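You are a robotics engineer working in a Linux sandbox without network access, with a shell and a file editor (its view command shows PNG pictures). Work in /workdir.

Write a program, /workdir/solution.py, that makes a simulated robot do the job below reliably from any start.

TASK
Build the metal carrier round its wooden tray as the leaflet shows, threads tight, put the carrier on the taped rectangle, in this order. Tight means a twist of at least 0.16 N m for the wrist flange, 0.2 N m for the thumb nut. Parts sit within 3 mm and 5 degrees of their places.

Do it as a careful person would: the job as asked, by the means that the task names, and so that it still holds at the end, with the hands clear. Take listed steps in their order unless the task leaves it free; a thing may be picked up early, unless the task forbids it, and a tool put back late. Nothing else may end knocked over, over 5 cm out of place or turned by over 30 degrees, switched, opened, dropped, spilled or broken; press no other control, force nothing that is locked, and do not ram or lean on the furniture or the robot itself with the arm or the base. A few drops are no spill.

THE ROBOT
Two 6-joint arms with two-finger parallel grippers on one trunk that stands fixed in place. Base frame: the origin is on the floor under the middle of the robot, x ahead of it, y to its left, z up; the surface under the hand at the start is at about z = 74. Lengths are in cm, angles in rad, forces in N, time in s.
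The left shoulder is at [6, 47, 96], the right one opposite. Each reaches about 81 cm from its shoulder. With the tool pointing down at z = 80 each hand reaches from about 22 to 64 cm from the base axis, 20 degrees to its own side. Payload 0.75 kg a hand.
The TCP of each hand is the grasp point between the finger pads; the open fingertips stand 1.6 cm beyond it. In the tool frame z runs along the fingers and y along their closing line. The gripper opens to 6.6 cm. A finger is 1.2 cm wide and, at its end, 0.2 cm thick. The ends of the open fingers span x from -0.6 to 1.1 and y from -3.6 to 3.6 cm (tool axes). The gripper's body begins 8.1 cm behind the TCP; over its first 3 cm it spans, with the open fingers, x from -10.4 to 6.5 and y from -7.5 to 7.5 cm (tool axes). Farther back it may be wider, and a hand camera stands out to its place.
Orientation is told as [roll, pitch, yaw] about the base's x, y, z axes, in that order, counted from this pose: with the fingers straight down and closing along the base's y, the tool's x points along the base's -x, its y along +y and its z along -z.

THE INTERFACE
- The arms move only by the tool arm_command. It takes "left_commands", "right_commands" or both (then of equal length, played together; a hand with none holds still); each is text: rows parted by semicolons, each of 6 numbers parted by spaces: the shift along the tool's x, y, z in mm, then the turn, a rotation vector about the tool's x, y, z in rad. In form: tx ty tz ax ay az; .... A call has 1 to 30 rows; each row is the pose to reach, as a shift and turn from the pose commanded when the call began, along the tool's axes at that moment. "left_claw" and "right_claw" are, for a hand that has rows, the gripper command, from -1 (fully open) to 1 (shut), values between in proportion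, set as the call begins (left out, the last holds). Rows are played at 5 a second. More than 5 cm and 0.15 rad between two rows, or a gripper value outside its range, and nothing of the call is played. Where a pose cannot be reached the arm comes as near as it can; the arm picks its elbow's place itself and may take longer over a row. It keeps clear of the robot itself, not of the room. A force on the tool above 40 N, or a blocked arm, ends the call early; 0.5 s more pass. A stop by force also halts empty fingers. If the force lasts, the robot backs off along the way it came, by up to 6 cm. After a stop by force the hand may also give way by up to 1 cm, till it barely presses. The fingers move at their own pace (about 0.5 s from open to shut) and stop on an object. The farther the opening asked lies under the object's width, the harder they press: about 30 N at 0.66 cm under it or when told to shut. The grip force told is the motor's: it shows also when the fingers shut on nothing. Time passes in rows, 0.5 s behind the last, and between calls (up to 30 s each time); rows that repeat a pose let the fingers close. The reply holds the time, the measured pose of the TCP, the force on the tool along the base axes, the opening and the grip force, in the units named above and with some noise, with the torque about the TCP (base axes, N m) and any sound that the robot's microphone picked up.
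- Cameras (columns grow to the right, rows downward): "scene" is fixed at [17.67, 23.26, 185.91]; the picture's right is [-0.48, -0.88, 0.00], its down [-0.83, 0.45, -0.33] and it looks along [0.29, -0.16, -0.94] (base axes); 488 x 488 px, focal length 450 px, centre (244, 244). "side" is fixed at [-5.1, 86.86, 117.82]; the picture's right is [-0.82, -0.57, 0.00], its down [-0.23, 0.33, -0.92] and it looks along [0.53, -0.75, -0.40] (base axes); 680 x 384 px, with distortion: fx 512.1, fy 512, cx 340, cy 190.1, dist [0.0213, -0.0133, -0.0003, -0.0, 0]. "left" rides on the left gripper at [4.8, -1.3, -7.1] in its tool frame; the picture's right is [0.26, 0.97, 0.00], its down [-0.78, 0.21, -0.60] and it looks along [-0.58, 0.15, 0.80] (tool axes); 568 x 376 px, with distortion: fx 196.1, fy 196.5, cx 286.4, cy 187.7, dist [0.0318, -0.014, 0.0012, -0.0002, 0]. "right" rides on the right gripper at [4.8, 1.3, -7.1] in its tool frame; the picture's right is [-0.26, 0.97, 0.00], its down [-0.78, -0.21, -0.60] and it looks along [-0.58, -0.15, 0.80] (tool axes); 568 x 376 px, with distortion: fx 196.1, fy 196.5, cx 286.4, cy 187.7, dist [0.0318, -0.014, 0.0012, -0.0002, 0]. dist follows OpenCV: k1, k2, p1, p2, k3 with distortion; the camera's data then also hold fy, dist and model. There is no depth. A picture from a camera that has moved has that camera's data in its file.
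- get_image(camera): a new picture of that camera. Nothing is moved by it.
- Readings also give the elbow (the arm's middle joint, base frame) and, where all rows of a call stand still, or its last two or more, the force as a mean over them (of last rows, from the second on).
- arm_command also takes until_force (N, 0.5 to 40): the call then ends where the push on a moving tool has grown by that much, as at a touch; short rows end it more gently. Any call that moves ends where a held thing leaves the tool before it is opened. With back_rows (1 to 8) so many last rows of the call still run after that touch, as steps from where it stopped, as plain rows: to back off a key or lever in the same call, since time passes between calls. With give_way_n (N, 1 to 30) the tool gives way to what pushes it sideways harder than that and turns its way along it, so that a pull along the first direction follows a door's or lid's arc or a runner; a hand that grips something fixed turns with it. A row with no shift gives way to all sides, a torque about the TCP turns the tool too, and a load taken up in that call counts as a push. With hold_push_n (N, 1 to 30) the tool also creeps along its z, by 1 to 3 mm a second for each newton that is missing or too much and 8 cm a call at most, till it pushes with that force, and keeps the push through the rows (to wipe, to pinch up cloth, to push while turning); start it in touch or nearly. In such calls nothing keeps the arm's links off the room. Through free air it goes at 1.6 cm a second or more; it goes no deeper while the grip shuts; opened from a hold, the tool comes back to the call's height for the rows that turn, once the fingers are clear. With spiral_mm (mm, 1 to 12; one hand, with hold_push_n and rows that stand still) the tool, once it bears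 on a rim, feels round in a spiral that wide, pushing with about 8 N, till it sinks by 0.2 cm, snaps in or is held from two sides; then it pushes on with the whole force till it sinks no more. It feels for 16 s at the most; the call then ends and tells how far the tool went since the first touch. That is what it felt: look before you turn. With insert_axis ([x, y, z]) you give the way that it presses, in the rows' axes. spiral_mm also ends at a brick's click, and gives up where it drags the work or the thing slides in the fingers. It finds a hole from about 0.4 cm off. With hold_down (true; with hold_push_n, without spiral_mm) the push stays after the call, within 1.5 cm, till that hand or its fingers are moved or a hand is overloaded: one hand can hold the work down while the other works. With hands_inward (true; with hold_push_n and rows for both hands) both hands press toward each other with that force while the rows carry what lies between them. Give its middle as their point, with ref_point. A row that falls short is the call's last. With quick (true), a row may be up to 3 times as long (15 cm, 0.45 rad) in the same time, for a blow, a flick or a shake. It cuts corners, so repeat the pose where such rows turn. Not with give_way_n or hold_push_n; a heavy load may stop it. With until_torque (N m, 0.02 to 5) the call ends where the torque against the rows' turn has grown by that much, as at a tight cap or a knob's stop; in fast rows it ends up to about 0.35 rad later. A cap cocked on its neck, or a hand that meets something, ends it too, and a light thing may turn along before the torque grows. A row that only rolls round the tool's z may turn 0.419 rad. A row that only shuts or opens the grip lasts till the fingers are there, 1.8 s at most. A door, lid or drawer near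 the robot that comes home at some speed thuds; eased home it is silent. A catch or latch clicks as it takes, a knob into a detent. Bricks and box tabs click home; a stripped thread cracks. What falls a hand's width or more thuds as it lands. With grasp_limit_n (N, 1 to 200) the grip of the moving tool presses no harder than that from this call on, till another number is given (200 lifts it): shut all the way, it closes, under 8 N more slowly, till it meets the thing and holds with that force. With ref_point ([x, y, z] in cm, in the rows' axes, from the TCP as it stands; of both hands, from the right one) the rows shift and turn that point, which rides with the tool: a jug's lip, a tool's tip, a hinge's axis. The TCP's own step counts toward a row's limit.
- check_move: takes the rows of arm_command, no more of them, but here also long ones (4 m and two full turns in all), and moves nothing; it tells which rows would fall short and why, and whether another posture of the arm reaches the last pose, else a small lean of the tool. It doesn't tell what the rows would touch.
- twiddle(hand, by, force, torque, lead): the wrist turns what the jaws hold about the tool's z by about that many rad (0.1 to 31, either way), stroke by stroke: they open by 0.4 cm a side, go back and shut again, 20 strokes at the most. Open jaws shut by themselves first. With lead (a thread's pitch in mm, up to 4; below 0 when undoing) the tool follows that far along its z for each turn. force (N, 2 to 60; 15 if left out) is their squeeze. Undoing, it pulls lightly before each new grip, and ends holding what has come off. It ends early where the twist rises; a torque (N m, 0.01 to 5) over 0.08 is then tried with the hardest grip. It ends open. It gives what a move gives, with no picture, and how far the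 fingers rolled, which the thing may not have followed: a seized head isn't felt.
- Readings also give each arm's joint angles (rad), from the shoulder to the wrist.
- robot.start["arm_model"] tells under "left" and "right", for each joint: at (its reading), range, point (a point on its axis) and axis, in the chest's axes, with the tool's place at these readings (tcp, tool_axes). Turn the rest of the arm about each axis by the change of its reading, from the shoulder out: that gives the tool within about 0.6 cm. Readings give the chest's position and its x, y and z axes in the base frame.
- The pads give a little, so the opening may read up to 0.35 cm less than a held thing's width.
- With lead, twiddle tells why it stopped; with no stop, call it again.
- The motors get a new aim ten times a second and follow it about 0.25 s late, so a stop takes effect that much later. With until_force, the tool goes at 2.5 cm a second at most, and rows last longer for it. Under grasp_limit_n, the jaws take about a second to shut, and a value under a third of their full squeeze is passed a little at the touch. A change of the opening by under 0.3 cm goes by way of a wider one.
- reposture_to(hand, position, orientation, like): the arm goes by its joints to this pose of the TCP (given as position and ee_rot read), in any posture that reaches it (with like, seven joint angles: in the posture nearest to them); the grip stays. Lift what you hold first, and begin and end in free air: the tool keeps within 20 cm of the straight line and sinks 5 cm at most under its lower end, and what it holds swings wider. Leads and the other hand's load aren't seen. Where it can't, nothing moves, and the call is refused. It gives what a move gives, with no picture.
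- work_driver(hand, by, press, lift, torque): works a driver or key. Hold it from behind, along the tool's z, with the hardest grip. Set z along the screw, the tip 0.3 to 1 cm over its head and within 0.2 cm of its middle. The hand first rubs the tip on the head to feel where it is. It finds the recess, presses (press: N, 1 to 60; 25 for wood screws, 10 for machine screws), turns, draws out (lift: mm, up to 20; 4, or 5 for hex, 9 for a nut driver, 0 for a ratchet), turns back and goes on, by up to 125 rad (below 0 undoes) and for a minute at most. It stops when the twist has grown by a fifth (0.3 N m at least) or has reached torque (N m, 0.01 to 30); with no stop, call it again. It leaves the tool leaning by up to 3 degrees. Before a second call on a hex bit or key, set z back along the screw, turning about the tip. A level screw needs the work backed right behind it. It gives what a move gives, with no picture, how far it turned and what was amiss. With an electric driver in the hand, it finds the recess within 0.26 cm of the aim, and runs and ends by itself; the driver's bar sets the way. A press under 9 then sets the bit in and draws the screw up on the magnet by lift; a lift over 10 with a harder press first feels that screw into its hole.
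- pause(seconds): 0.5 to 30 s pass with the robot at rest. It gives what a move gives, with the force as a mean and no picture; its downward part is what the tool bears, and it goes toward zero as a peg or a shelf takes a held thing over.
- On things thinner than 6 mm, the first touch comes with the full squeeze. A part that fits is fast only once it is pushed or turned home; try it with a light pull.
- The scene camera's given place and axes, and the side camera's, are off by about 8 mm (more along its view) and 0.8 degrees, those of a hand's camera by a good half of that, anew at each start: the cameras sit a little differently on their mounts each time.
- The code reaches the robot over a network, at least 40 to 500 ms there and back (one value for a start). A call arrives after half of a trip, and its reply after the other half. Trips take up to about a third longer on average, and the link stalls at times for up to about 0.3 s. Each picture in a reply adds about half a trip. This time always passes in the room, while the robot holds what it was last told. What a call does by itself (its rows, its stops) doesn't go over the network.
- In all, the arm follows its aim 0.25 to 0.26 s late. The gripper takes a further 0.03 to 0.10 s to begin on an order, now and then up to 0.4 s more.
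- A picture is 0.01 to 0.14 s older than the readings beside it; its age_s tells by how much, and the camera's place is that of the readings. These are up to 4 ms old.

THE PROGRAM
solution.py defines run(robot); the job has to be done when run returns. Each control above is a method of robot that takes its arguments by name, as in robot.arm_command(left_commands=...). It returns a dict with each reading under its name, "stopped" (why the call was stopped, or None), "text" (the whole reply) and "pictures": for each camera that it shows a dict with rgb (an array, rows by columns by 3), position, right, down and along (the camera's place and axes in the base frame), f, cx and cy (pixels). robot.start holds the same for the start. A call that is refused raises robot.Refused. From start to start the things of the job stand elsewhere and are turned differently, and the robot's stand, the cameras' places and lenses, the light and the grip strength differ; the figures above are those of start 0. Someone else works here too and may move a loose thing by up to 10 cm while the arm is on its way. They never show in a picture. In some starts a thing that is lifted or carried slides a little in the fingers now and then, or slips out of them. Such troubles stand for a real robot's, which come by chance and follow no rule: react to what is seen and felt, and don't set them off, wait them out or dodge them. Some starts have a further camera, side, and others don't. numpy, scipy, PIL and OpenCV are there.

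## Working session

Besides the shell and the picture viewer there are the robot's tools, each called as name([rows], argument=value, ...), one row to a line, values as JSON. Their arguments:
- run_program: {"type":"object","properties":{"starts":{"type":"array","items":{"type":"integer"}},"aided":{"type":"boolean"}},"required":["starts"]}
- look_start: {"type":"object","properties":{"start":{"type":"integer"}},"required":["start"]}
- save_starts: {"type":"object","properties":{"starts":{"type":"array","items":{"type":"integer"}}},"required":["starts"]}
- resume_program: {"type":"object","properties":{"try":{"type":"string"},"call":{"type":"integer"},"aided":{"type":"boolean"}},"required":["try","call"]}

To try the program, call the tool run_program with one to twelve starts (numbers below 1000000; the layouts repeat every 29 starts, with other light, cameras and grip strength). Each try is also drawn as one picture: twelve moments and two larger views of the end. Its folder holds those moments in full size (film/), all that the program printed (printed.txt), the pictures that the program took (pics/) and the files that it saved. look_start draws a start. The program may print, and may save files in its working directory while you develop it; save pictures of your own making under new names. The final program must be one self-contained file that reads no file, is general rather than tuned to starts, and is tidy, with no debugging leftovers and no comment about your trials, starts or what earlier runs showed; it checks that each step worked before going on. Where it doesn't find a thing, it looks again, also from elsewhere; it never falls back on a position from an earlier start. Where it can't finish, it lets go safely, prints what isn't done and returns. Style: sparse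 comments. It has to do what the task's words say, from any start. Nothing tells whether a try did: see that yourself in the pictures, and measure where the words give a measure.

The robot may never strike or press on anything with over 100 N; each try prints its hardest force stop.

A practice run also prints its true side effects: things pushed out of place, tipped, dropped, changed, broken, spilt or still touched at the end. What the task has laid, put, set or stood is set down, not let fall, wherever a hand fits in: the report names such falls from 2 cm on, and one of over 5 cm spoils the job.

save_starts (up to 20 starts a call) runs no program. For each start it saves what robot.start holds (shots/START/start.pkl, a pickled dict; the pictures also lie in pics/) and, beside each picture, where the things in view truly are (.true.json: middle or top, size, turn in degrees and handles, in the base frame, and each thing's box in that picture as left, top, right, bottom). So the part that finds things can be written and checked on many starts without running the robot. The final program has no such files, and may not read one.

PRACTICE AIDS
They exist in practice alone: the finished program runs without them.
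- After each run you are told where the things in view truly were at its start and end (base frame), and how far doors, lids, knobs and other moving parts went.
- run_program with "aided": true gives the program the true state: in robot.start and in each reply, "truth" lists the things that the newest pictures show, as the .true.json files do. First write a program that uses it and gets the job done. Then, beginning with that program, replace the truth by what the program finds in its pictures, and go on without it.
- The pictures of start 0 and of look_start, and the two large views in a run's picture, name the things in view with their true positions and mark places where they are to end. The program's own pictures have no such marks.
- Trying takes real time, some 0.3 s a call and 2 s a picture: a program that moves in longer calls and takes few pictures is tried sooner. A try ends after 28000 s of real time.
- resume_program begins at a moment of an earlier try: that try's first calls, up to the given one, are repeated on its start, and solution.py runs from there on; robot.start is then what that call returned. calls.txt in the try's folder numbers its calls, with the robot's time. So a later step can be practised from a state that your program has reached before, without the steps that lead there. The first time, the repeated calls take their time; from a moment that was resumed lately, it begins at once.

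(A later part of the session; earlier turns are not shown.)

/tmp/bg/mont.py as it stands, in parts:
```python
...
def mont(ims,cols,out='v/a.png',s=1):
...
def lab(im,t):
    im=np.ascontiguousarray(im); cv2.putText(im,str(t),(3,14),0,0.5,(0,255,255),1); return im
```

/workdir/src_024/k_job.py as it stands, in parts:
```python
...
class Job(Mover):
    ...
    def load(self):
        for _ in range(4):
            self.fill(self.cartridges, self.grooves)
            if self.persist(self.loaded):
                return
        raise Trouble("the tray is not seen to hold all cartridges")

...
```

```bash
cd /workdir; cat src/j_carrier.py
```

```text
# ---------------------------------------------------------------- sliding the carrier

FOOT = np.array([(-10.6, -9.4), (-4, -10.8), (4, -10.8), (10.6, -9.4), (10.6, -5), (13.6, -4.5), (13.6, 4.5), (10.6, 5),
                 (10.6, 9.4), (-10.6, 9.4), (-10.6, 5), (-13.6, 4.5), (-13.6, -4.5), (-10.6, -5)])
FOOT = np.r_[np.linspace(FOOT, np.roll(FOOT, 1, 0), 4, endpoint=False).reshape(-1, 2), grid((-5, 5), (-5, 5))]
FOOT = np.c_[FOOT, np.full(len(FOOT), 0.2)]


def glide(*poses):
    """Table poses in small steps from one of these to the next."""
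    out = [np.r_[poses[0].p[:2], poses[0].yaw][None]]
    for pose in poses[1:]:
        last = out[-1][-1]
        d = np.r_[pose.p[:2] - last[:2], wrap(pose.yaw - last[2])]
        out.append(np.linspace(last, last + d, 2 + int(norm(d * (1, 1, 13)) / 0.7))[1:])
    return flat(*np.vstack(out).T)


def trail(start, goal, side, bow):
    """Table poses along a curve on which the carrier follows the handle on that side like a trailer."""
    t = np.linspace(0, 1, 90)[:, None]
    pull = side * norm(goal.p - start.p) / 3
    a, b, c, d = start.p, start.p + bow[0] * pull * start.R[:, 0], goal.p - bow[1] * pull * goal.R[:, 0], goal.p
    at = (1 - t) ** 3 * a + 3 * t * (1 - t) ** 2 * b + 3 * t * t * (1 - t) * c + t ** 3 * d
    heading = side * ((1 - t) ** 2 * (b - a) + 2 * t * (1 - t) * (c - b) + t * t * (d - c))
    return flat(*at.T[:2], np.arctan2(heading[:, 1], heading[:, 0]))


class Mover(Hands):
    """Slides the carrier over the table by its handles."""

    def berth(self, poses):
        """The gap between the carrier at these poses and the table's edge or the things that stay where they are."""
        R, middle, half = boxes_of((t.shape, t.pose) for t in self.placed(self.carrier, *self.arms, *self.loose()))
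        boxes = R, middle, half + 5 * np.abs(R[:, 2])
        gaps = [box_gaps(boxes, poses[i:i + 200](FOOT), 0) for i in range(0, len(poses.p), 200)]
        return np.minimum(np.concatenate(gaps), 0.4 * (self.inland(poses.p) - 8))

    def course(self, goal, tries=1):
        """Of so many free paths for the carrier the one with the least in its way, or None."""
        start, paths = self.carrier.pose, []
        need = min(1.5, self.berth(start[None])[0] - 0.2, self.berth(goal[None])[0] - 0.2)
        for wide in np.linspace(0, 1, 120):
            shares = 0.5 + wide * rng.uniform(-0.5, 0.5, 2).repeat(3)
            middle = start.nudged(shares * goal.minus(start) + 9 * wide * rng.normal(size=6) * (1, 1, 0, 0, 0, 0.02))
            path = glide(start, middle, goal)
            if self.berth(path).min() > need - wide:
                paths.append(path)
            if len(paths) == tries:
                break
        return min(paths, key=lambda path: len(path.p) + 25 * len(self.in_way(path)), default=None)

    def swept(self, path):
        return [(self.carrier.shape, pose) for pose in path[::-3]]

    def touched(self, shapes):
        boxes = boxes_of(shapes)
        return [t for t in self.loose() if box_gaps(boxes, t.pose(t.shape.balls()[:, :3]), t.shape.balls()[:, 3]) < 1.2]

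    def in_way(self, path):
        return self.touched(self.swept(path))

    def towing(self, path, side=0, gap=-0.03):
        """The arm and grip that take the carrier farthest along a path, and through how many of its poses."""
        plans = []
        for arm in self.arms:
            grips = self.usable(arm, self.carrier, GRIPS["carrier"], path[0], gap)
            for grip in grips[side * grips.pose.p[:, 0] >= 0]:
                cost = grip.cost + arm.strain(path @ grip.pose)
                n = np.argmax(np.r_[cost, np.inf] > max(7, cost[0] + 1))
                plans.append((cost[:n].max() - 30 * n / len(cost), n, arm, grip))
        best = None
        for score, n, arm, grip in sorted(plans, key=lambda plan: plan[0])[:40]:
            if best and best[0] <= score:
                break
            gaps = self.room(arm, self.carrier, width=grip.gape)(joints(arm.name, path[:n] @ grip.pose))
            free = np.argmax(np.r_[gaps, -9] < min(0.8, gaps[0] - 0.2))
            score += 30 * (n - free) / len(path.p)
            if free >= min(5, len(path.p)) and not (best and best[0] <= score):
                best = score, arm, grip, free
        return best and best[1:]

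    def drag(self, path, side=0, within=0.6):
        """Slides the carrier along a path for as far as one grip takes it and it keeps to the path."""
        carrier = self.carrier
        plan = self.towing(path, side) or self.towing(path) or self.towing(path, 0, -0.45) or self.towing(path, 0, -0.9)
        if not plan:
            raise Trouble("neither hand gets at the carrier's handles")
        arm, grip, n = plan
        self.grasp(arm, carrier, grip)
        rel, handle = carrier.pose.inv @ arm.pose, grip.pose(grip.pad)

        def pull(poses):
            done = arm.follow([np.r_[[arm.angles], joints(arm.name, poses @ rel)]], 0.7, free=False)
            carrier.stand(arm.pose @ rel.inv)
            swing = lever(-carrier.pose.R @ handle)
            carrier.mark.cov = swing @ spread(0.5, 0.5, 0.01, 0.001, 0.001, 0.1) @ swing.T
            view = self.picture(arm)
            if not any(self.spot(view, carrier, least=0.015, whole=whole) for whole in (True, False)):
                raise Unseen(carrier)
            return done and arm.width > 0.5 and norm(arm.pose(grip.pad) - carrier.pose(handle)) < 1.5

        try:
            for i in range(1, n, 20):
                stretch_of = path[i:min(i + 20, n)]
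                if not pull(stretch_of) or norm(carrier.pose.minus(stretch_of[-1]) * (1, 1, 0, 0, 0, 13)) > 3.5:
                    return
            lead = np.zeros(3)
            for _ in range(4 * (n == len(path.p))):
                miss = (path[-1](handle) - carrier.pose(handle)) * (1, 1, 0)
                lead = lead + 0.8 * miss
                if norm(miss) < within or not pull(glide(carrier.pose, path[-1].shifted(lead))[1:]):
                    return
        finally:
            arm.rest()
            arm.jaws(grip.gape, 4)
            arm.line(arm.pose.shifted((grip.above + 0.5) * carrier.pose.R @ grip.up), 0.8, free=False)

    def review(self):
        """Makes sure from above that the loose things still are where they were."""
        for arm in self.arms:
            self.park(arm)
        view = self.picture(self.scene)
        for thing in [t for t in (self.carrier, self.tray, *self.loose()) if t.mark]:
            fit = self.fit(view, thing, thing.pose, thing.mark.cov + spread(0.3, 0.3, 0.01, 0.001, 0.001, 0.01), True)
            if (fit.part < 0.3 or fit.share + fit.tint < 1.4) and (not self.confirm(thing) or thing.tilt):
                raise Unseen(thing)

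    def shift_carrier(self, goal):
        path, drags = None, 0
        for _ in range(12):
            if norm(goal.minus(self.carrier.pose) * (1, 1, 0, 0, 0, 13)) < 1.6 + 0.5 * drags:
                return
            self.review()
            path = path or self.course(goal, 12)
            if path is None:
                raise Trouble("the carrier has no free way")
            blocking = self.in_way(path)
            if not blocking:
                self.drag(path)
                drags += 1
            if not any([self.relay(thing, self.builder, keep_out=self.swept(path)) for thing in blocking]):
                path = None
        raise Trouble("the carrier does not get to its place")

    def make_way(self, thing, taker, keep_out):
        """Where no loose thing is to blame, slides the carrier off; the step then begins anew."""
        super().make_way(thing, taker, keep_out)
        here = self.carrier.pose
        for far, bearing in grid((7, 12, 18), ROUND[::2])[:0 if keep_out or self.graspable(thing) else None]:
            path = glide(here, here.shifted(far * Rz(bearing)[:, 0]))
            if self.berth(path).min() > min(0.8, self.berth(path[:1])[0] - 0.2) and not self.in_way(path[6:]):
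                with self.supposing():
                    self.carrier.stand(path[-1])
                    frees = self.graspable(thing)
                plan = frees and self.towing(path)
                if plan and plan[2] == len(path.p):
                    self.drag(path)
                    raise Trouble(f"the carrier was in the way of the {thing.name}")

    def station(self, cost, suits):
        """The cheapest free place for the carrier that suits, asking less each time; cost rates an array of poses."""
        now = self.carrier.pose
        for ease in (0.0, 0.5, 0.9, 1.2):
            spots = flat(*(grid(np.arange(26, 66, 1.5), np.arange(-45, 46, 1.5), now.yaw + np.arange(-7, 8) * PI / 12)
                           + ease * vec(1, 1, 0.2)).T)
            price = cost(spots) + 0.03 * norm(spots.p - now.p, axis=1) + 0.8 * np.abs(wrap(spots.yaw - now.yaw))
            spots, price = spots[np.isfinite(price)], price[np.isfinite(price)]
            gap = self.berth(spots)
            price = np.where(gap > 1.2 - 0.8 * ease, price + np.maximum(3.5 - gap, 0), np.inf)
            for i in peaks(np.c_[spots.p, 12 * spots.R[:, :2, 0]], -price, 2.5 - ease, 40):
                if self.course(spots[i]) is not None:
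                    with self.supposing():
                        for thing in self.in_way(spots[i][None]):
                            thing.lose()
                        self.carrier.stand(spots[i])
                        if suits(ease):
                            return spots[i]
        raise Trouble("there is no place to build the carrier")

    def deliver(self):
        """Slides the carrier onto the middle of the rectangle."""
        carrier, handles = self.carrier, vec((-HANDLE, 0, 0), (HANDLE, 0, 0))
        self.confirm(self.tape)
        for _ in range(12):
            goals = self.tape.pose @ variants(self.tape) @ Pose((0, 0.7, 0))
            start = carrier.pose
            goal = goals[np.argmax(goals.R[:, :, 0] @ start.R[:, 0])]
            misses = norm((goal(handles) - start(handles))[:, :2], axis=1)
            if misses.max() < 0.3:
                return
            path, side = glide(start, goal), SIDES[misses.argmax()]
            if norm(goal.p - start.p) > 12:
                side = np.sign((goal.p - start.p) @ goal.R[:, 0])
                paths = [trail(start, goal, side, bow) for bow in grid((1, 0.7, 0.45), (1, 1.4))]
                path = max(paths, key=lambda poses: min(self.berth(poses).min(), 1))
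                if self.berth(path).min() < 0:
                    path, side = self.course(goal), 0
            self.drag(path, side, 0.12)
            view = self.look(carrier.pose.p + 6 * EZ, 30, 38) if norm(goal.p - carrier.pose.p) < 6 else None
            if view:
                self.spot(view, self.tape)
                self.measure([view], carrier)
        raise Trouble("the carrier does not come to rest on the rectangle")
```

```bash
cd /workdir; cat build.py; cat dv/log.py | head -120; cat dv/e12.py; cat lg.sh; head -5 runs/024_start101/calls.txt | cut -c1-300
```

```text
import sys,glob
s=''.join(open(f).read() for f in sorted(glob.glob('/workdir/src/[a-l]_*.py')))
if len(sys.argv)>1: s+=open('/workdir/dv/hooks.py').read()+open('/workdir/dv/log.py').read()+open('/workdir/dv/%s.py'%sys.argv[1]).read()+'\n\ndef run(robot):\n    devrun(main,robot)\n'
compile(s,'solution.py','exec'); open('/workdir/solution.py','w').write(s); print(len(s.split('\n')),'lines')
# ---- event log and snapshots
def loc(thing):
    """truth of the thing nearest to the belief, in the true carrier's frame"""
    key={'tray':'tray','plate':'plate','head':'head'}.get(thing.name,thing.name)
    L=tr(key); C=tr('carrier')
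    if not L: return 'T?'
    ref=thing.pose.p if thing.known else thing.last
    t=min(L,key=lambda t:norm(np.array(t.get('centre',t.get('top')))-ref)); c=np.array(t.get('centre',t.get('top')))
    if not C: return 'T%s y%s t%s'%(c,t.get('yaw'),t.get('tilt'))
    C=C[0]; F=flat(*C['centre'][:2],np.radians(C['yaw']))@Pose((0,.7,0))
    return 'T%s y%.0f t%s'%(np.round(F.inv(c),2),(t.get('yaw',0)-C['yaw']+180)%360-180,t.get('tilt'))
def mm(m): return '[%s|%s]'%(' '.join('%.2f'%v for v in m[:3]),' '.join('%.1f'%v for v in np.degrees(m[3:])))
def ff(a): return 'w%.2f F%s'%(a.width,np.round(a.reply[a.name+'_force']))
@wrapm(Hands,'take')
def _(f,B,arm,thing,grip,*a,**k):
    say('* take',arm.name,thing.name,fmt(thing.pose),'lean%.0f skew%.0f cost%.1f'%(np.degrees(np.arcsin(grip.held.R[2,0])),np.degrees(grip.skew),grip.cost))
    r=f(B,arm,thing,grip,*a,**k); say('  taken',ff(arm),'inhand',mm(thing.rel.minus(grip.held.inv)) if thing.period and thing.name!='cartridge' else np.round(thing.rel(grip.held(grip.pad))-grip.pad,2),loc(thing)); return r
@wrapm(Hands,'set_down')
def _(f,B,arm,target,*a,**k):
    t=B.holding(arm); r=f(B,arm,target,*a,**k); say('* set_down',t.name,fmt(target),'->',fmt(t.pose)); return r
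@wrapm(Mover,'drag')
def _(f,B,path,*a,**k):
    s=B.carrier.pose; r=f(B,path,*a,**k); say('* drag',fmt(s),'for',fmt(path[-1]),'->',fmt(B.carrier.pose),[(t['centre'],t['yaw']) for t in tr('carrier')]); return r
@wrapm(Job,'sight')
def _(f,B,arm,thing,seat):
    r=f(B,arm,thing,seat); say('  sight',thing.name,mm(seat.miss(thing)),ff(arm),loc(thing)); return r
@wrapm(Job,'align')
def _(f,B,arm,thing,seat):
    r=f(B,arm,thing,seat); say('  aligned',mm(seat.miss(thing))); return r
@wrapm(Job,'lower')
def _(f,B,arm,thing,seat,goal):
    say('  dipped',mm(seat.miss(thing)),ff(arm),loc(thing)); n=D.n; r=f(B,arm,thing,seat,goal); say('  lower',r,'calls',D.n-n,mm(seat.miss(thing)),ff(arm),loc(thing)); return r
@wrapm(Job,'feel')
def _(f,B,arm,thing,seat):
    a=seat.miss(thing); f(B,arm,thing,seat); say('  feel',mm(a),'->',mm(seat.miss(thing)),ff(arm))
@wrapm(Job,'watch')
def _(f,B,arm,thing):
    f(B,arm,thing); o=B.other(arm); d=o.pose(o.mount.p)-thing.pose.p; say('  watch',len(B.witness),'dist %.0f'%norm(d),np.round(unit(d)@thing.pose.R,2))
@wrapm(Job,'install')
def _(f,B,things,seat,*a):
    r=f(B,things,seat,*a); say('* installed',seat.thing.name,mm(seat.miss(seat.thing)),loc(seat.thing)); return r
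@wrapm(Job,'recover')
def _(f,B,trouble):
    tb=traceback.extract_tb(trouble.__traceback__)
    say('* TROUBLE',trouble,'<'.join(x.name for x in tb[::-1] if x.name not in('_','<lambda>'))[:90]); snap(B); return f(B,trouble)
@wrapm(Arm,'settle')
def _(f,a,goal,*x,**k):
    n=D.n; r=f(a,goal,*x,**k); say('   settle',r,D.n-n,mm(a.pose.minus(goal))); return r
class Pk(pickle.Pickler):
    def persistent_id(s,o):
        if isinstance(o,Proxy): return 'robot'
        if isinstance(o,type) and globals().get(o.__name__) is o and o.__module__==__name__: return o.__name__
def snap(B):
    for a in B.arms: a.reply={k:v for k,v in a.reply.items() if k not in('pictures','arm_model')}
    with open('snap%04d.pkl'%D.n,'wb') as f: Pk(f).dump(B)
def unsnap(path,robot):
    class Un(pickle.Unpickler):
        def persistent_load(s,p): return robot if p=='robot' else globals()[p]
    B=Un(open(path,'rb')).load(); D.B=B; D.n=int(path[-8:-4])
    for a in B.arms: a.__dict__.setdefault('load',0.0)
    N=Job(robot) if 0 else None
    return B
def reseat(B):
    """new Seat objects for an old snapshot"""
    N=copy.copy(B); init=Mover.__init__; Mover.__init__=lambda s,r:None; Job.__init__(N,None); Mover.__init__=init; N.builder=B.builder
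    al=lambda J:[J.tray_seat,*J.grooves,*J.slots,J.head_seat,*J.rods,J.stud,*J.nipples]
    for a,b in zip(al(B),al(N)): b.thing=a.thing
    D.B=N; return N
def which(robot):
    import glob
    for f in glob.glob('/workdir/shots/*/pics/000_scene.json'):
        import json
        if norm(np.array(json.load(open(f))['position'])-robot.start['pictures']['scene']['position'])<.02: return int(f.split('/')[3])
def play_steps(B,first=0,last=99):
    for i,(name,step) in enumerate(B.steps()):
        if first<=i<=last:
            say('* STEP',i,name); i and snap(B); step()
def hd():
    h=tr('head'); return 'H%.1f t%s'%(h[0]['centre'][2]-74,h[0]['tilt']) if h else ''
def st(arm,tag):
    B=D.B; t=min([s.thing for s in B.rods+[B.stud] if s.thing],key=lambda t:norm(t.pose.p-arm.pose.p))
    say('  ',tag,'tw %.2f'%arm.twist,'spun %.2f'%arm.spun,'w%.2f'%arm.width,loc(t),hd())
@wrapm(Arm,'roll')
def _(f,a,angle,*x,**k):
    r=f(a,angle,*x,**k)
    if angle>-1: st(a,'roll %.2f %s'%(angle,'' if r else 'STOP'))
    return r
@wrapm(Job,'wrench')
def _(f,B,seat):
    r=f(B,seat); say('* wrench',seat.thing.name,np.round(np.sort(r[0])[-3:],2),r[1],loc(seat.thing),hd()); return r
@wrapm(Job,'screw')
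def _(f,B,seat,*a):
    r=f(B,seat,*a); say('* screwed',seat.thing.name,a,mm(seat.miss(seat.thing)),loc(seat.thing),hd()); return r
@wrapm(Job,'click')
def _(f,B,arm,seat):
    t=B.holding(arm); r=f(B,arm,seat); say('* click',r,ff(arm),loc(t)); return r
@wrapm(Job,'loaded')
def _(f,B):
    n=len(D.pics); r=f(B); say('* loaded',r,len(D.pics)-n,[loc(s.thing) for s in B.grooves if s.thing]); return r
@wrapm(Job,'turn_rack')
def _(f,B):
    a=B.rack.pose; n=D.n; f(B)
    if D.n>n: say('* turned rack',fmt(a),'->',fmt(B.rack.pose),[(t['centre'],t['yaw'],t['tilt']) for t in tr('plate')])
def main(robot):
    B=unsnap('/workdir/runs/021_start52/snap0237.pkl',robot)
    lg=Hands.let_go
    def let_go(B,arm,*a):
        B.picture(arm); say('* before let_go',ff(arm),[(t['centre'],t['yaw'],t['tilt']) for t in tr('plate')]); lg(B,arm,*a)
    Hands.let_go=let_go
    B.turn_rack()
    for t in B.plates: say('* routes',[(round(B.route_to(t,s)[0],1)) for s in B.slots])
    B.fill(B.plates,B.slots)
#!/bin/bash
# lg.sh RUN START [level] [from call] [to call]
f=runs/$(printf %03d $((10#$1)))_start$2/log.txt; pat='\] \*'; [ "$3" = 2 ] && pat='\] (\*|  [a-z<])'; [ "$3" = 3 ] && pat='\]'
grep -E "^\[[0-9]+ .*$pat" $f | grep -vE "> stops so far[^|]*$" | awk -v a=${4:-0} -v b=${5:-99999} '{n=substr($1,2)+0; if(n>=a&&n<=b)print}' | sed -E 's/ +/ /g; s/\[ /[/g; s/ \]/]/g; s/74\.0[01] //g; s/ t0\.[0-2]\)/)/g; s/fit pic //' | cut -c1-${W:-190}
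1 5.0 s arm_command
2 8.7 s arm_command
3 8.8 s get_image
4 19.3 s arm_command
5 21.3 s arm_command
```

```bash
cd /workdir; ls runs/024_start101 runs/024_start101/film; ls runs/024_start101/pics | tail -30 | tr '\n' ' '; echo; tail -n 60 runs/024_start101/calls.txt | tr '\n' ';' | cut -c1-2500; echo; ls runs/024_start104/pics | tail -40 | tr '\n' ' '; echo; ls runs/024_start107/pics | tail -20| tr '\n' ' '; cat mont.py | head -30; cat dv/e8.py; cat dv/hooks.py | head -70
```

```text
runs/024_start101:
calls.txt
film
film.png
pics
printed.txt
solution.py

runs/024_start101/film:
00_0s.png
01_48s.png
02_83s.png
03_145s.png
04_228s.png
05_373s.png
06_522s.png
07_680s.png
08_838s.png
09_1031s.png
10_1273s.png
11_1503s.png
830_left.json 830_left.png 833_left.json 833_left.png 839_left.json 839_left.png 841_left.json 841_left.png 843_left.json 843_left.png 857_left.json 857_left.png 859_left.json 859_left.png 867_left.json 867_left.png 869_left.json 869_left.png 871_left.json 871_left.png 888_left.json 888_left.png 891_left.json 891_left.png 893_left.json 893_left.png 895_left.json 895_left.png 897_left.json 897_left.png 
778 1416.4 s arm_command;779 1416.5 s get_image;780 1420.8 s arm_command;781 1421.1 s get_image;782 1423.2 s arm_command;783 1423.4 s get_image;784 1424.8 s arm_command;785 1425.8 s arm_command;786 1426.9 s arm_command;787 1428.0 s arm_command;788 1430.0 s arm_command;789 1431.7 s arm_command;790 1432.8 s arm_command;791 1439.4 s arm_command;792 1441.1 s arm_command;793 1442.1 s arm_command;794 1443.2 s arm_command;795 1444.2 s arm_command;796 1446.1 s arm_command;797 1446.2 s get_image;798 1447.9 s arm_command;799 1448.0 s get_image;800 1449.5 s arm_command;801 1451.5 s arm_command;802 1453.2 s arm_command;803 1454.2 s arm_command;804 1455.3 s arm_command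;805 1456.4 s arm_command;806 1458.7 s arm_command;807 1458.8 s get_image;808 1461.6 s arm_command;809 1461.8 s get_image;810 1463.8 s arm_command;811 1464.0 s get_image;812 1465.4 s arm_command;813 1466.7 s arm_command;814 1467.7 s arm_command;815 1468.8 s arm_command;816 1469.9 s arm_command;817 1470.9 s arm_command;818 1472.0 s arm_command;819 1473.0 s arm_command;820 1474.1 s arm_command;821 1475.2 s arm_command;822 1477.2 s arm_command;823 1478.9 s arm_command;824 1480.0 s arm_command;825 1481.0 s arm_command;826 1482.1 s arm_command;827 1484.2 s arm_command;828 1484.3 s get_image;829 1487.4 s arm_command;830 1487.5 s get_image;831 1489.0 s arm_command;832 1489.2 s get_image;833 1490.7 s arm_command;834 1490.9 s get_image;835 1492.4 s arm_command;836 1492.5 s get_image;837 1502.7 s arm_command;

633_left.json 633_left.png 642_left.json 642_left.png 654_left.json 654_left.png 662_left.json 662_left.png 670_left.json 670_left.png 699_left.json 699_left.png 701_left.json 701_left.png 715_left.json 715_left.png 727_left.json 727_left.png 729_left.json 729_left.png 750_left.json 750_left.png 762_left.json 762_left.png 766_left.json 766_left.png 773_left.json 773_left.png 780_left.json 780_left.png 786_left.json 786_left.png 792_left.json 792_left.png 798_left.json 798_left.png 805_left.json 805_left.png 811_left.json 811_left.png 
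145_left.json 145_left.png 148_left.json 148_left.png 153_left.json 153_left.png 161_left.json 161_left.png 164_left.json 164_left.png 166_left.json 166_left.png 168_left.json 168_left.png 170_left.json 170_left.png 177_left.json 177_left.png 181_left.json 181_left.png import pickle,cv2,numpy as np,sys
def mont(ims,cols,out='v/a.png',s=1):
    ims=[cv2.resize(i,None,fx=s,fy=s,interpolation=cv2.INTER_CUBIC) if s!=1 else i for i in ims]
    H=max(i.shape[0] for i in ims);W=max(i.shape[1] for i in ims)
    ims=list(ims)
    while len(ims)%cols: ims.append(ims[-1]*0)
    rows=[]
    for k in range(0,len(ims),cols):
        H=max(i.shape[0] for i in ims[k:k+cols]); rows.append(np.hstack([cv2.copyMakeBorder(i,0,H-i.shape[0],0,W-i.shape[1],0) for i in ims[k:k+cols]]))
    cv2.imwrite(out,np.vstack(rows))
def lab(im,t):
    im=np.ascontiguousarray(im); cv2.putText(im,str(t),(3,14),0,0.5,(0,255,255),1); return im
def rec(B,trouble,f=Job.recover):
    D.cpu+=1
    if D.cpu>12 or D.t>2700: say('* TROUBLE',trouble); raise RuntimeError('stop')
    f(B,trouble)
Job.recover=rec
def main(robot):
    B=Job(robot); D.B=B
    try: play_steps(B); B.withdraw(); say('* END',B.undone)
    finally: snap(B)


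# ======== development hooks
import pickle, time, traceback, copy
np.set_printoptions(precision=3, suppress=True, linewidth=200)
class D: pics=[]; calls=[]; lines=[]; t=0; B=None; truth=None; n=0; cpu=0; hunting=0
def say(*a):
    D.lines.append('[%d %.0fs p%d] '%(D.n,D.t,len(D.pics))+' '.join(str(x) for x in a))
def PP(T): return None if T is None else (np.array(T.p),np.array(T.R))
def fmt(T): return '(%.2f %.2f %.2f y%.1f t%.1f)'%(*T.p,np.degrees(T.yaw),np.degrees(np.arccos(min(1,abs(T.R[2,2])))))
class Proxy:
    def __init__(s,r): s._r=r; s.start=r.start; s.Refused=r.Refused; D.truth=r.start.get('truth')
    def __getattr__(s,k):
        f=getattr(s._r,k)
        def g(**a):
            D.n+=1
            try: r=f(**a)
            except Exception as e: say('REFUSED',k,str(e)[:300]); raise
            D.t=r.get('time',D.t)
            if r.get('truth'): D.truth=r['truth']
            D.calls.append((k,{x:y for x,y in a.items()},{x:y for x,y in r.items() if x not in('pictures','arm_model')}))
            if k=='get_image': D.last=dict(r['pictures'][a['camera']]); D.last['truth']=r.get('truth')
            else:
                keys=('time:','left_','right_','chest','left joints','right joints')
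                extra=[l for l in r['text'].split('\n') if l and not l.startswith(keys)]
                if extra: say('  <%s>'%k,' | '.join(extra)[:500])
            return r
        return g
def state(B): return [(t.name,PP(t.pose)) if t.known else (t.name,None) for t in B.things]
def wrapm(cls,name):
    def deco(h):
        f=getattr(cls,name); setattr(cls,name,lambda self,*a,**k:h(f,self,*a,**k))
    return deco
@wrapm(Bench,'picture')
def _(f,B,eye):
    v=f(B,eye); D.B=B; p=D.last; p.update(cam=eye.name,q=v.q.copy(),width=getattr(eye,'width',0),n=D.n,t=D.t,fits=[],x=eye.x.copy(),mount=PP(eye.mount),state=state(B))
    p['rgb']=cv2.imencode('.png',p['rgb'])[1]; v.rec=p; v.i=len(D.pics); D.pics.append(p); return v
@wrapm(Bench,'fit')
def _(f,B,view,thing,pose,cov,whole=False):
    r=f(B,view,thing,pose,cov,whole)
    if not D.hunting:
        d=r.pose.minus(pose)
        view.rec['fits'].append(dict(i=B.things.index(thing),rel=PP(r.rel),guess=PP(pose),share=r.share,tint=r.tint,part=r.part,info=getattr(r,'info',None),held=thing.base is view.eye))
        say('   fit pic',view.i,view.eye.name,thing.name,'sh%.2f ti%.2f pa%.2f off%.1f'%(r.share,r.tint,r.part,getattr(r,'off',0)),'d',np.round(d[:3],2),np.round(np.degrees(d[3:]),1))
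    return r
@wrapm(Bench,'hunt')
def _(f,B,view,thing,*a,**k):
    D.hunting=1; r=f(B,view,thing,*a,**k); D.hunting=0; s=B.sightings[-1] if B.sightings else None
    say('  hunt',view.i,view.eye.name,thing.name,(fmt(thing.pose),'tilt%.1f'%thing.tilt,'sh%.2f'%s.share) if r else 'NO',k); return r
def dump():
    B=D.B
    out=dict(pics=D.pics,calls=D.calls)
    if B:
        out['x']={e.name:e.x for e in B.arms+[B.scene]}; out['state']=state(B)
        ids={}
        out['sight']=[dict(eye=s.eye.name,q=s.q,mark=None if s.mark is None else ids.setdefault(id(s.mark),len(ids)),pose=s.mark and PP(s.mark.pose),rel=PP(s.rel),W=s.weight,miss=s.miss) for s in B.sightings]
        for a in B.arms: say(a.name,'x',np.round(np.degrees(a.x[:6]),2),np.round(a.x[6:9],2),np.round(np.degrees(a.x[9:]),2),'stick',np.round(a.stick*1000,1))
    pickle.dump(out,open('data.pkl','wb')); open('log.txt','w').write('\n'.join(D.lines)+'\n')
def tr(name): return [t for t in D.truth if name in t['name']]
def devrun(main,robot):
    t0=time.time(); c0=time.process_time()
    try: main(Proxy(robot))
    except Exception: say(traceback.format_exc()); print(traceback.format_exc()[-600:])
    say('real %.0f cpu %.0f'%(time.time()-t0,time.process_time()-c0)); print(D.lines[-1]); dump()
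```

View /workdir/runs/024_start101/film.png

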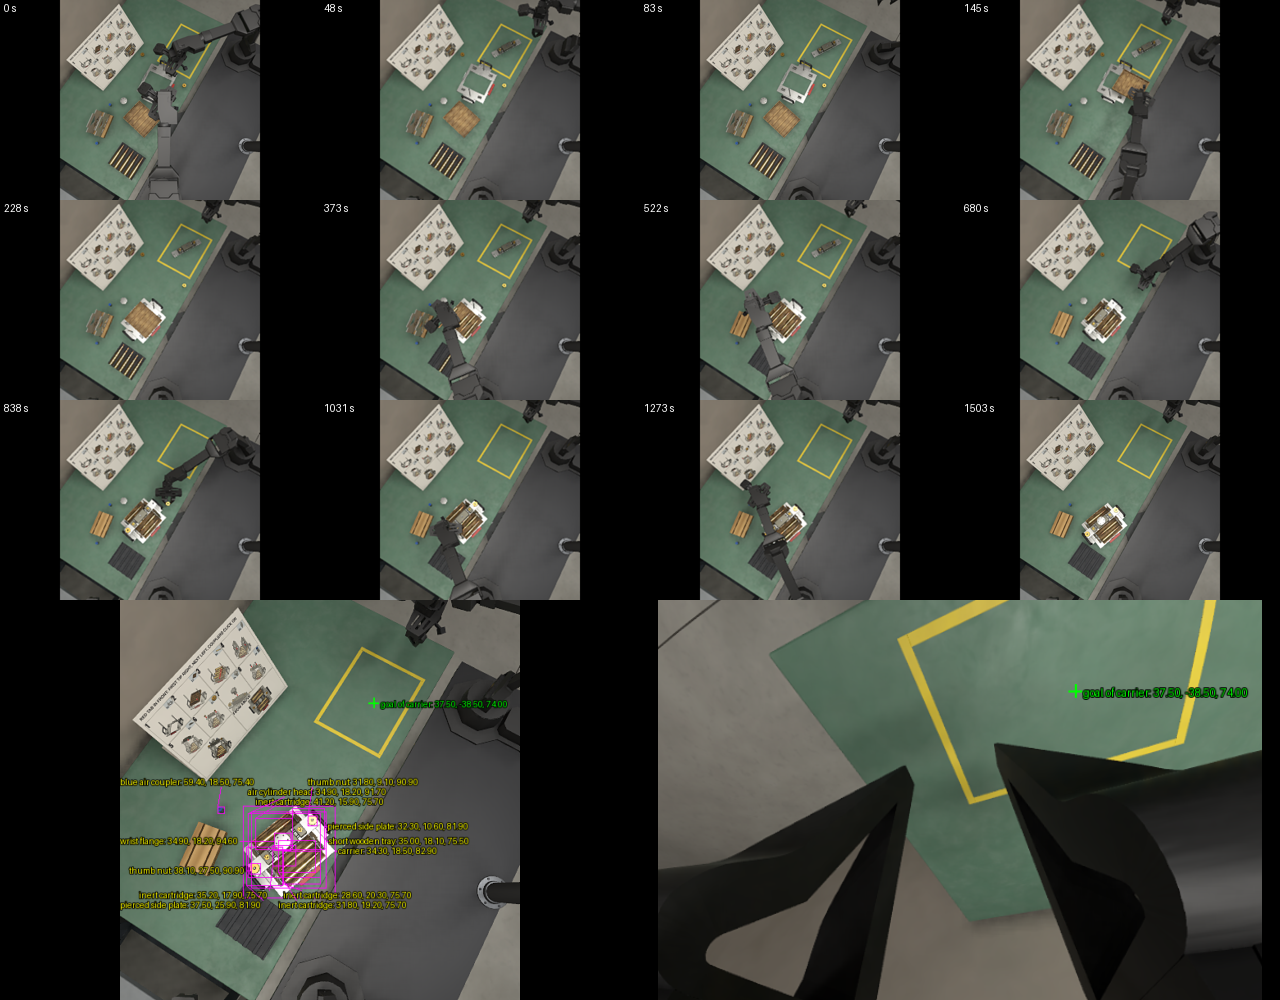

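```bash
cd /workdir; cat > p_.py <<'E'
import cv2,glob,json,numpy as np
from mont import *
for s,n in ((101,9),(104,9)):
    fs=sorted(glob.glob(f'runs/024_start{s}/pics/*_left.png'))[-n:]
    mont([lab(cv2.imread(f)[60:376,90:490],f[-12:-9]) for f in fs],3,f'v/f{s}.png')
    for f in fs:
        j=json.load(open(f[:-3]+'json')); print(f[-12:-9],np.round(j['position'],1),np.round(j['along'],2))
E
python p_.py; tail -n 62 runs/024_start104/calls.txt | awk '{printf "%s %s %s;",$1,$2,substr($4,1,1)}'
```

```text
859 [ 32.9  19.5 103.9] [ 0.46  0.42 -0.78]
867 [ 33.1  19.1 103.8] [ 0.46  0.43 -0.78]
869 [ 35.3  20.7 104.1] [ 0.29  0.35 -0.89]
871 [ 36.1  21.3 103.9] [ 0.22  0.3  -0.93]
888 [ 36.4  21.4 103.8] [ 0.2   0.29 -0.94]
891 [ 34.8  22.4 104.9] [ 0.37  0.06 -0.93]
893 [ 34.7  22.4 104.8] [ 0.37  0.06 -0.93]
895 [ 34.6  22.3 105. ] [ 0.38  0.07 -0.92]
897 [ 34.6  22.4 105. ] [ 0.38  0.06 -0.92]
762 [ 40.4  33.3 101.8] [ 0.58  0.02 -0.81]
766 [65.4 14.7 88.8] [ 0.11 -0.19 -0.98]
773 [65.3 14.5 88.6] [ 0.11 -0.19 -0.98]
780 [65.3 14.6 88.6] [ 0.11 -0.19 -0.98]
786 [65.3 14.5 88.4] [ 0.11 -0.19 -0.98]
792 [65.1 14.6 88.5] [ 0.11 -0.2  -0.97]
798 [65.3 14.6 88.5] [ 0.11 -0.2  -0.97]
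805 [65.2 14.5 88.6] [ 0.11 -0.2  -0.97]
811 [65.3 14.6 88.5] [ 0.1  -0.19 -0.98]
694 1416.8 a;695 1419.1 a;696 1421.3 a;697 1423.6 a;698 1425.0 a;699 1426.3 a;700 1427.9 a;701 1430.2 a;702 1430.5 g;703 1432.6 a;704 1439.5 a;705 1441.0 a;706 1441.3 g;707 1443.0 a;708 1444.9 a;709 1446.9 a;710 1449.2 a;711 1450.5 a;712 1450.9 g;713 1452.7 a;714 1453.9 a;715 1456.0 a;716 1458.4 a;717 1460.8 a;718 1462.1 a;719 1462.4 g;720 1464.6 a;721 1466.7 a;722 1468.9 a;723 1471.2 a;724 1472.5 a;725 1472.8 g;726 1475.1 a;727 1477.1 a;728 1479.3 a;729 1481.6 a;730 1482.9 a;731 1483.3 g;732 1485.5 a;733 1487.5 a;734 1489.6 a;735 1491.8 a;736 1493.2 a;737 1493.5 g;738 1495.7 a;739 1496.9 a;740 1499.0 a;741 1501.2 a;742 1503.5 a;743 1504.8 a;744 1505.1 g;745 1507.3 a;746 1509.4 a;747 1511.4 a;748 1513.7 a;749 1515.0 a;750 1515.4 g;751 1517.6 a;752 1519.6 a;753 1521.8 a;754 1528.7 a;755 1529.8 a;
```

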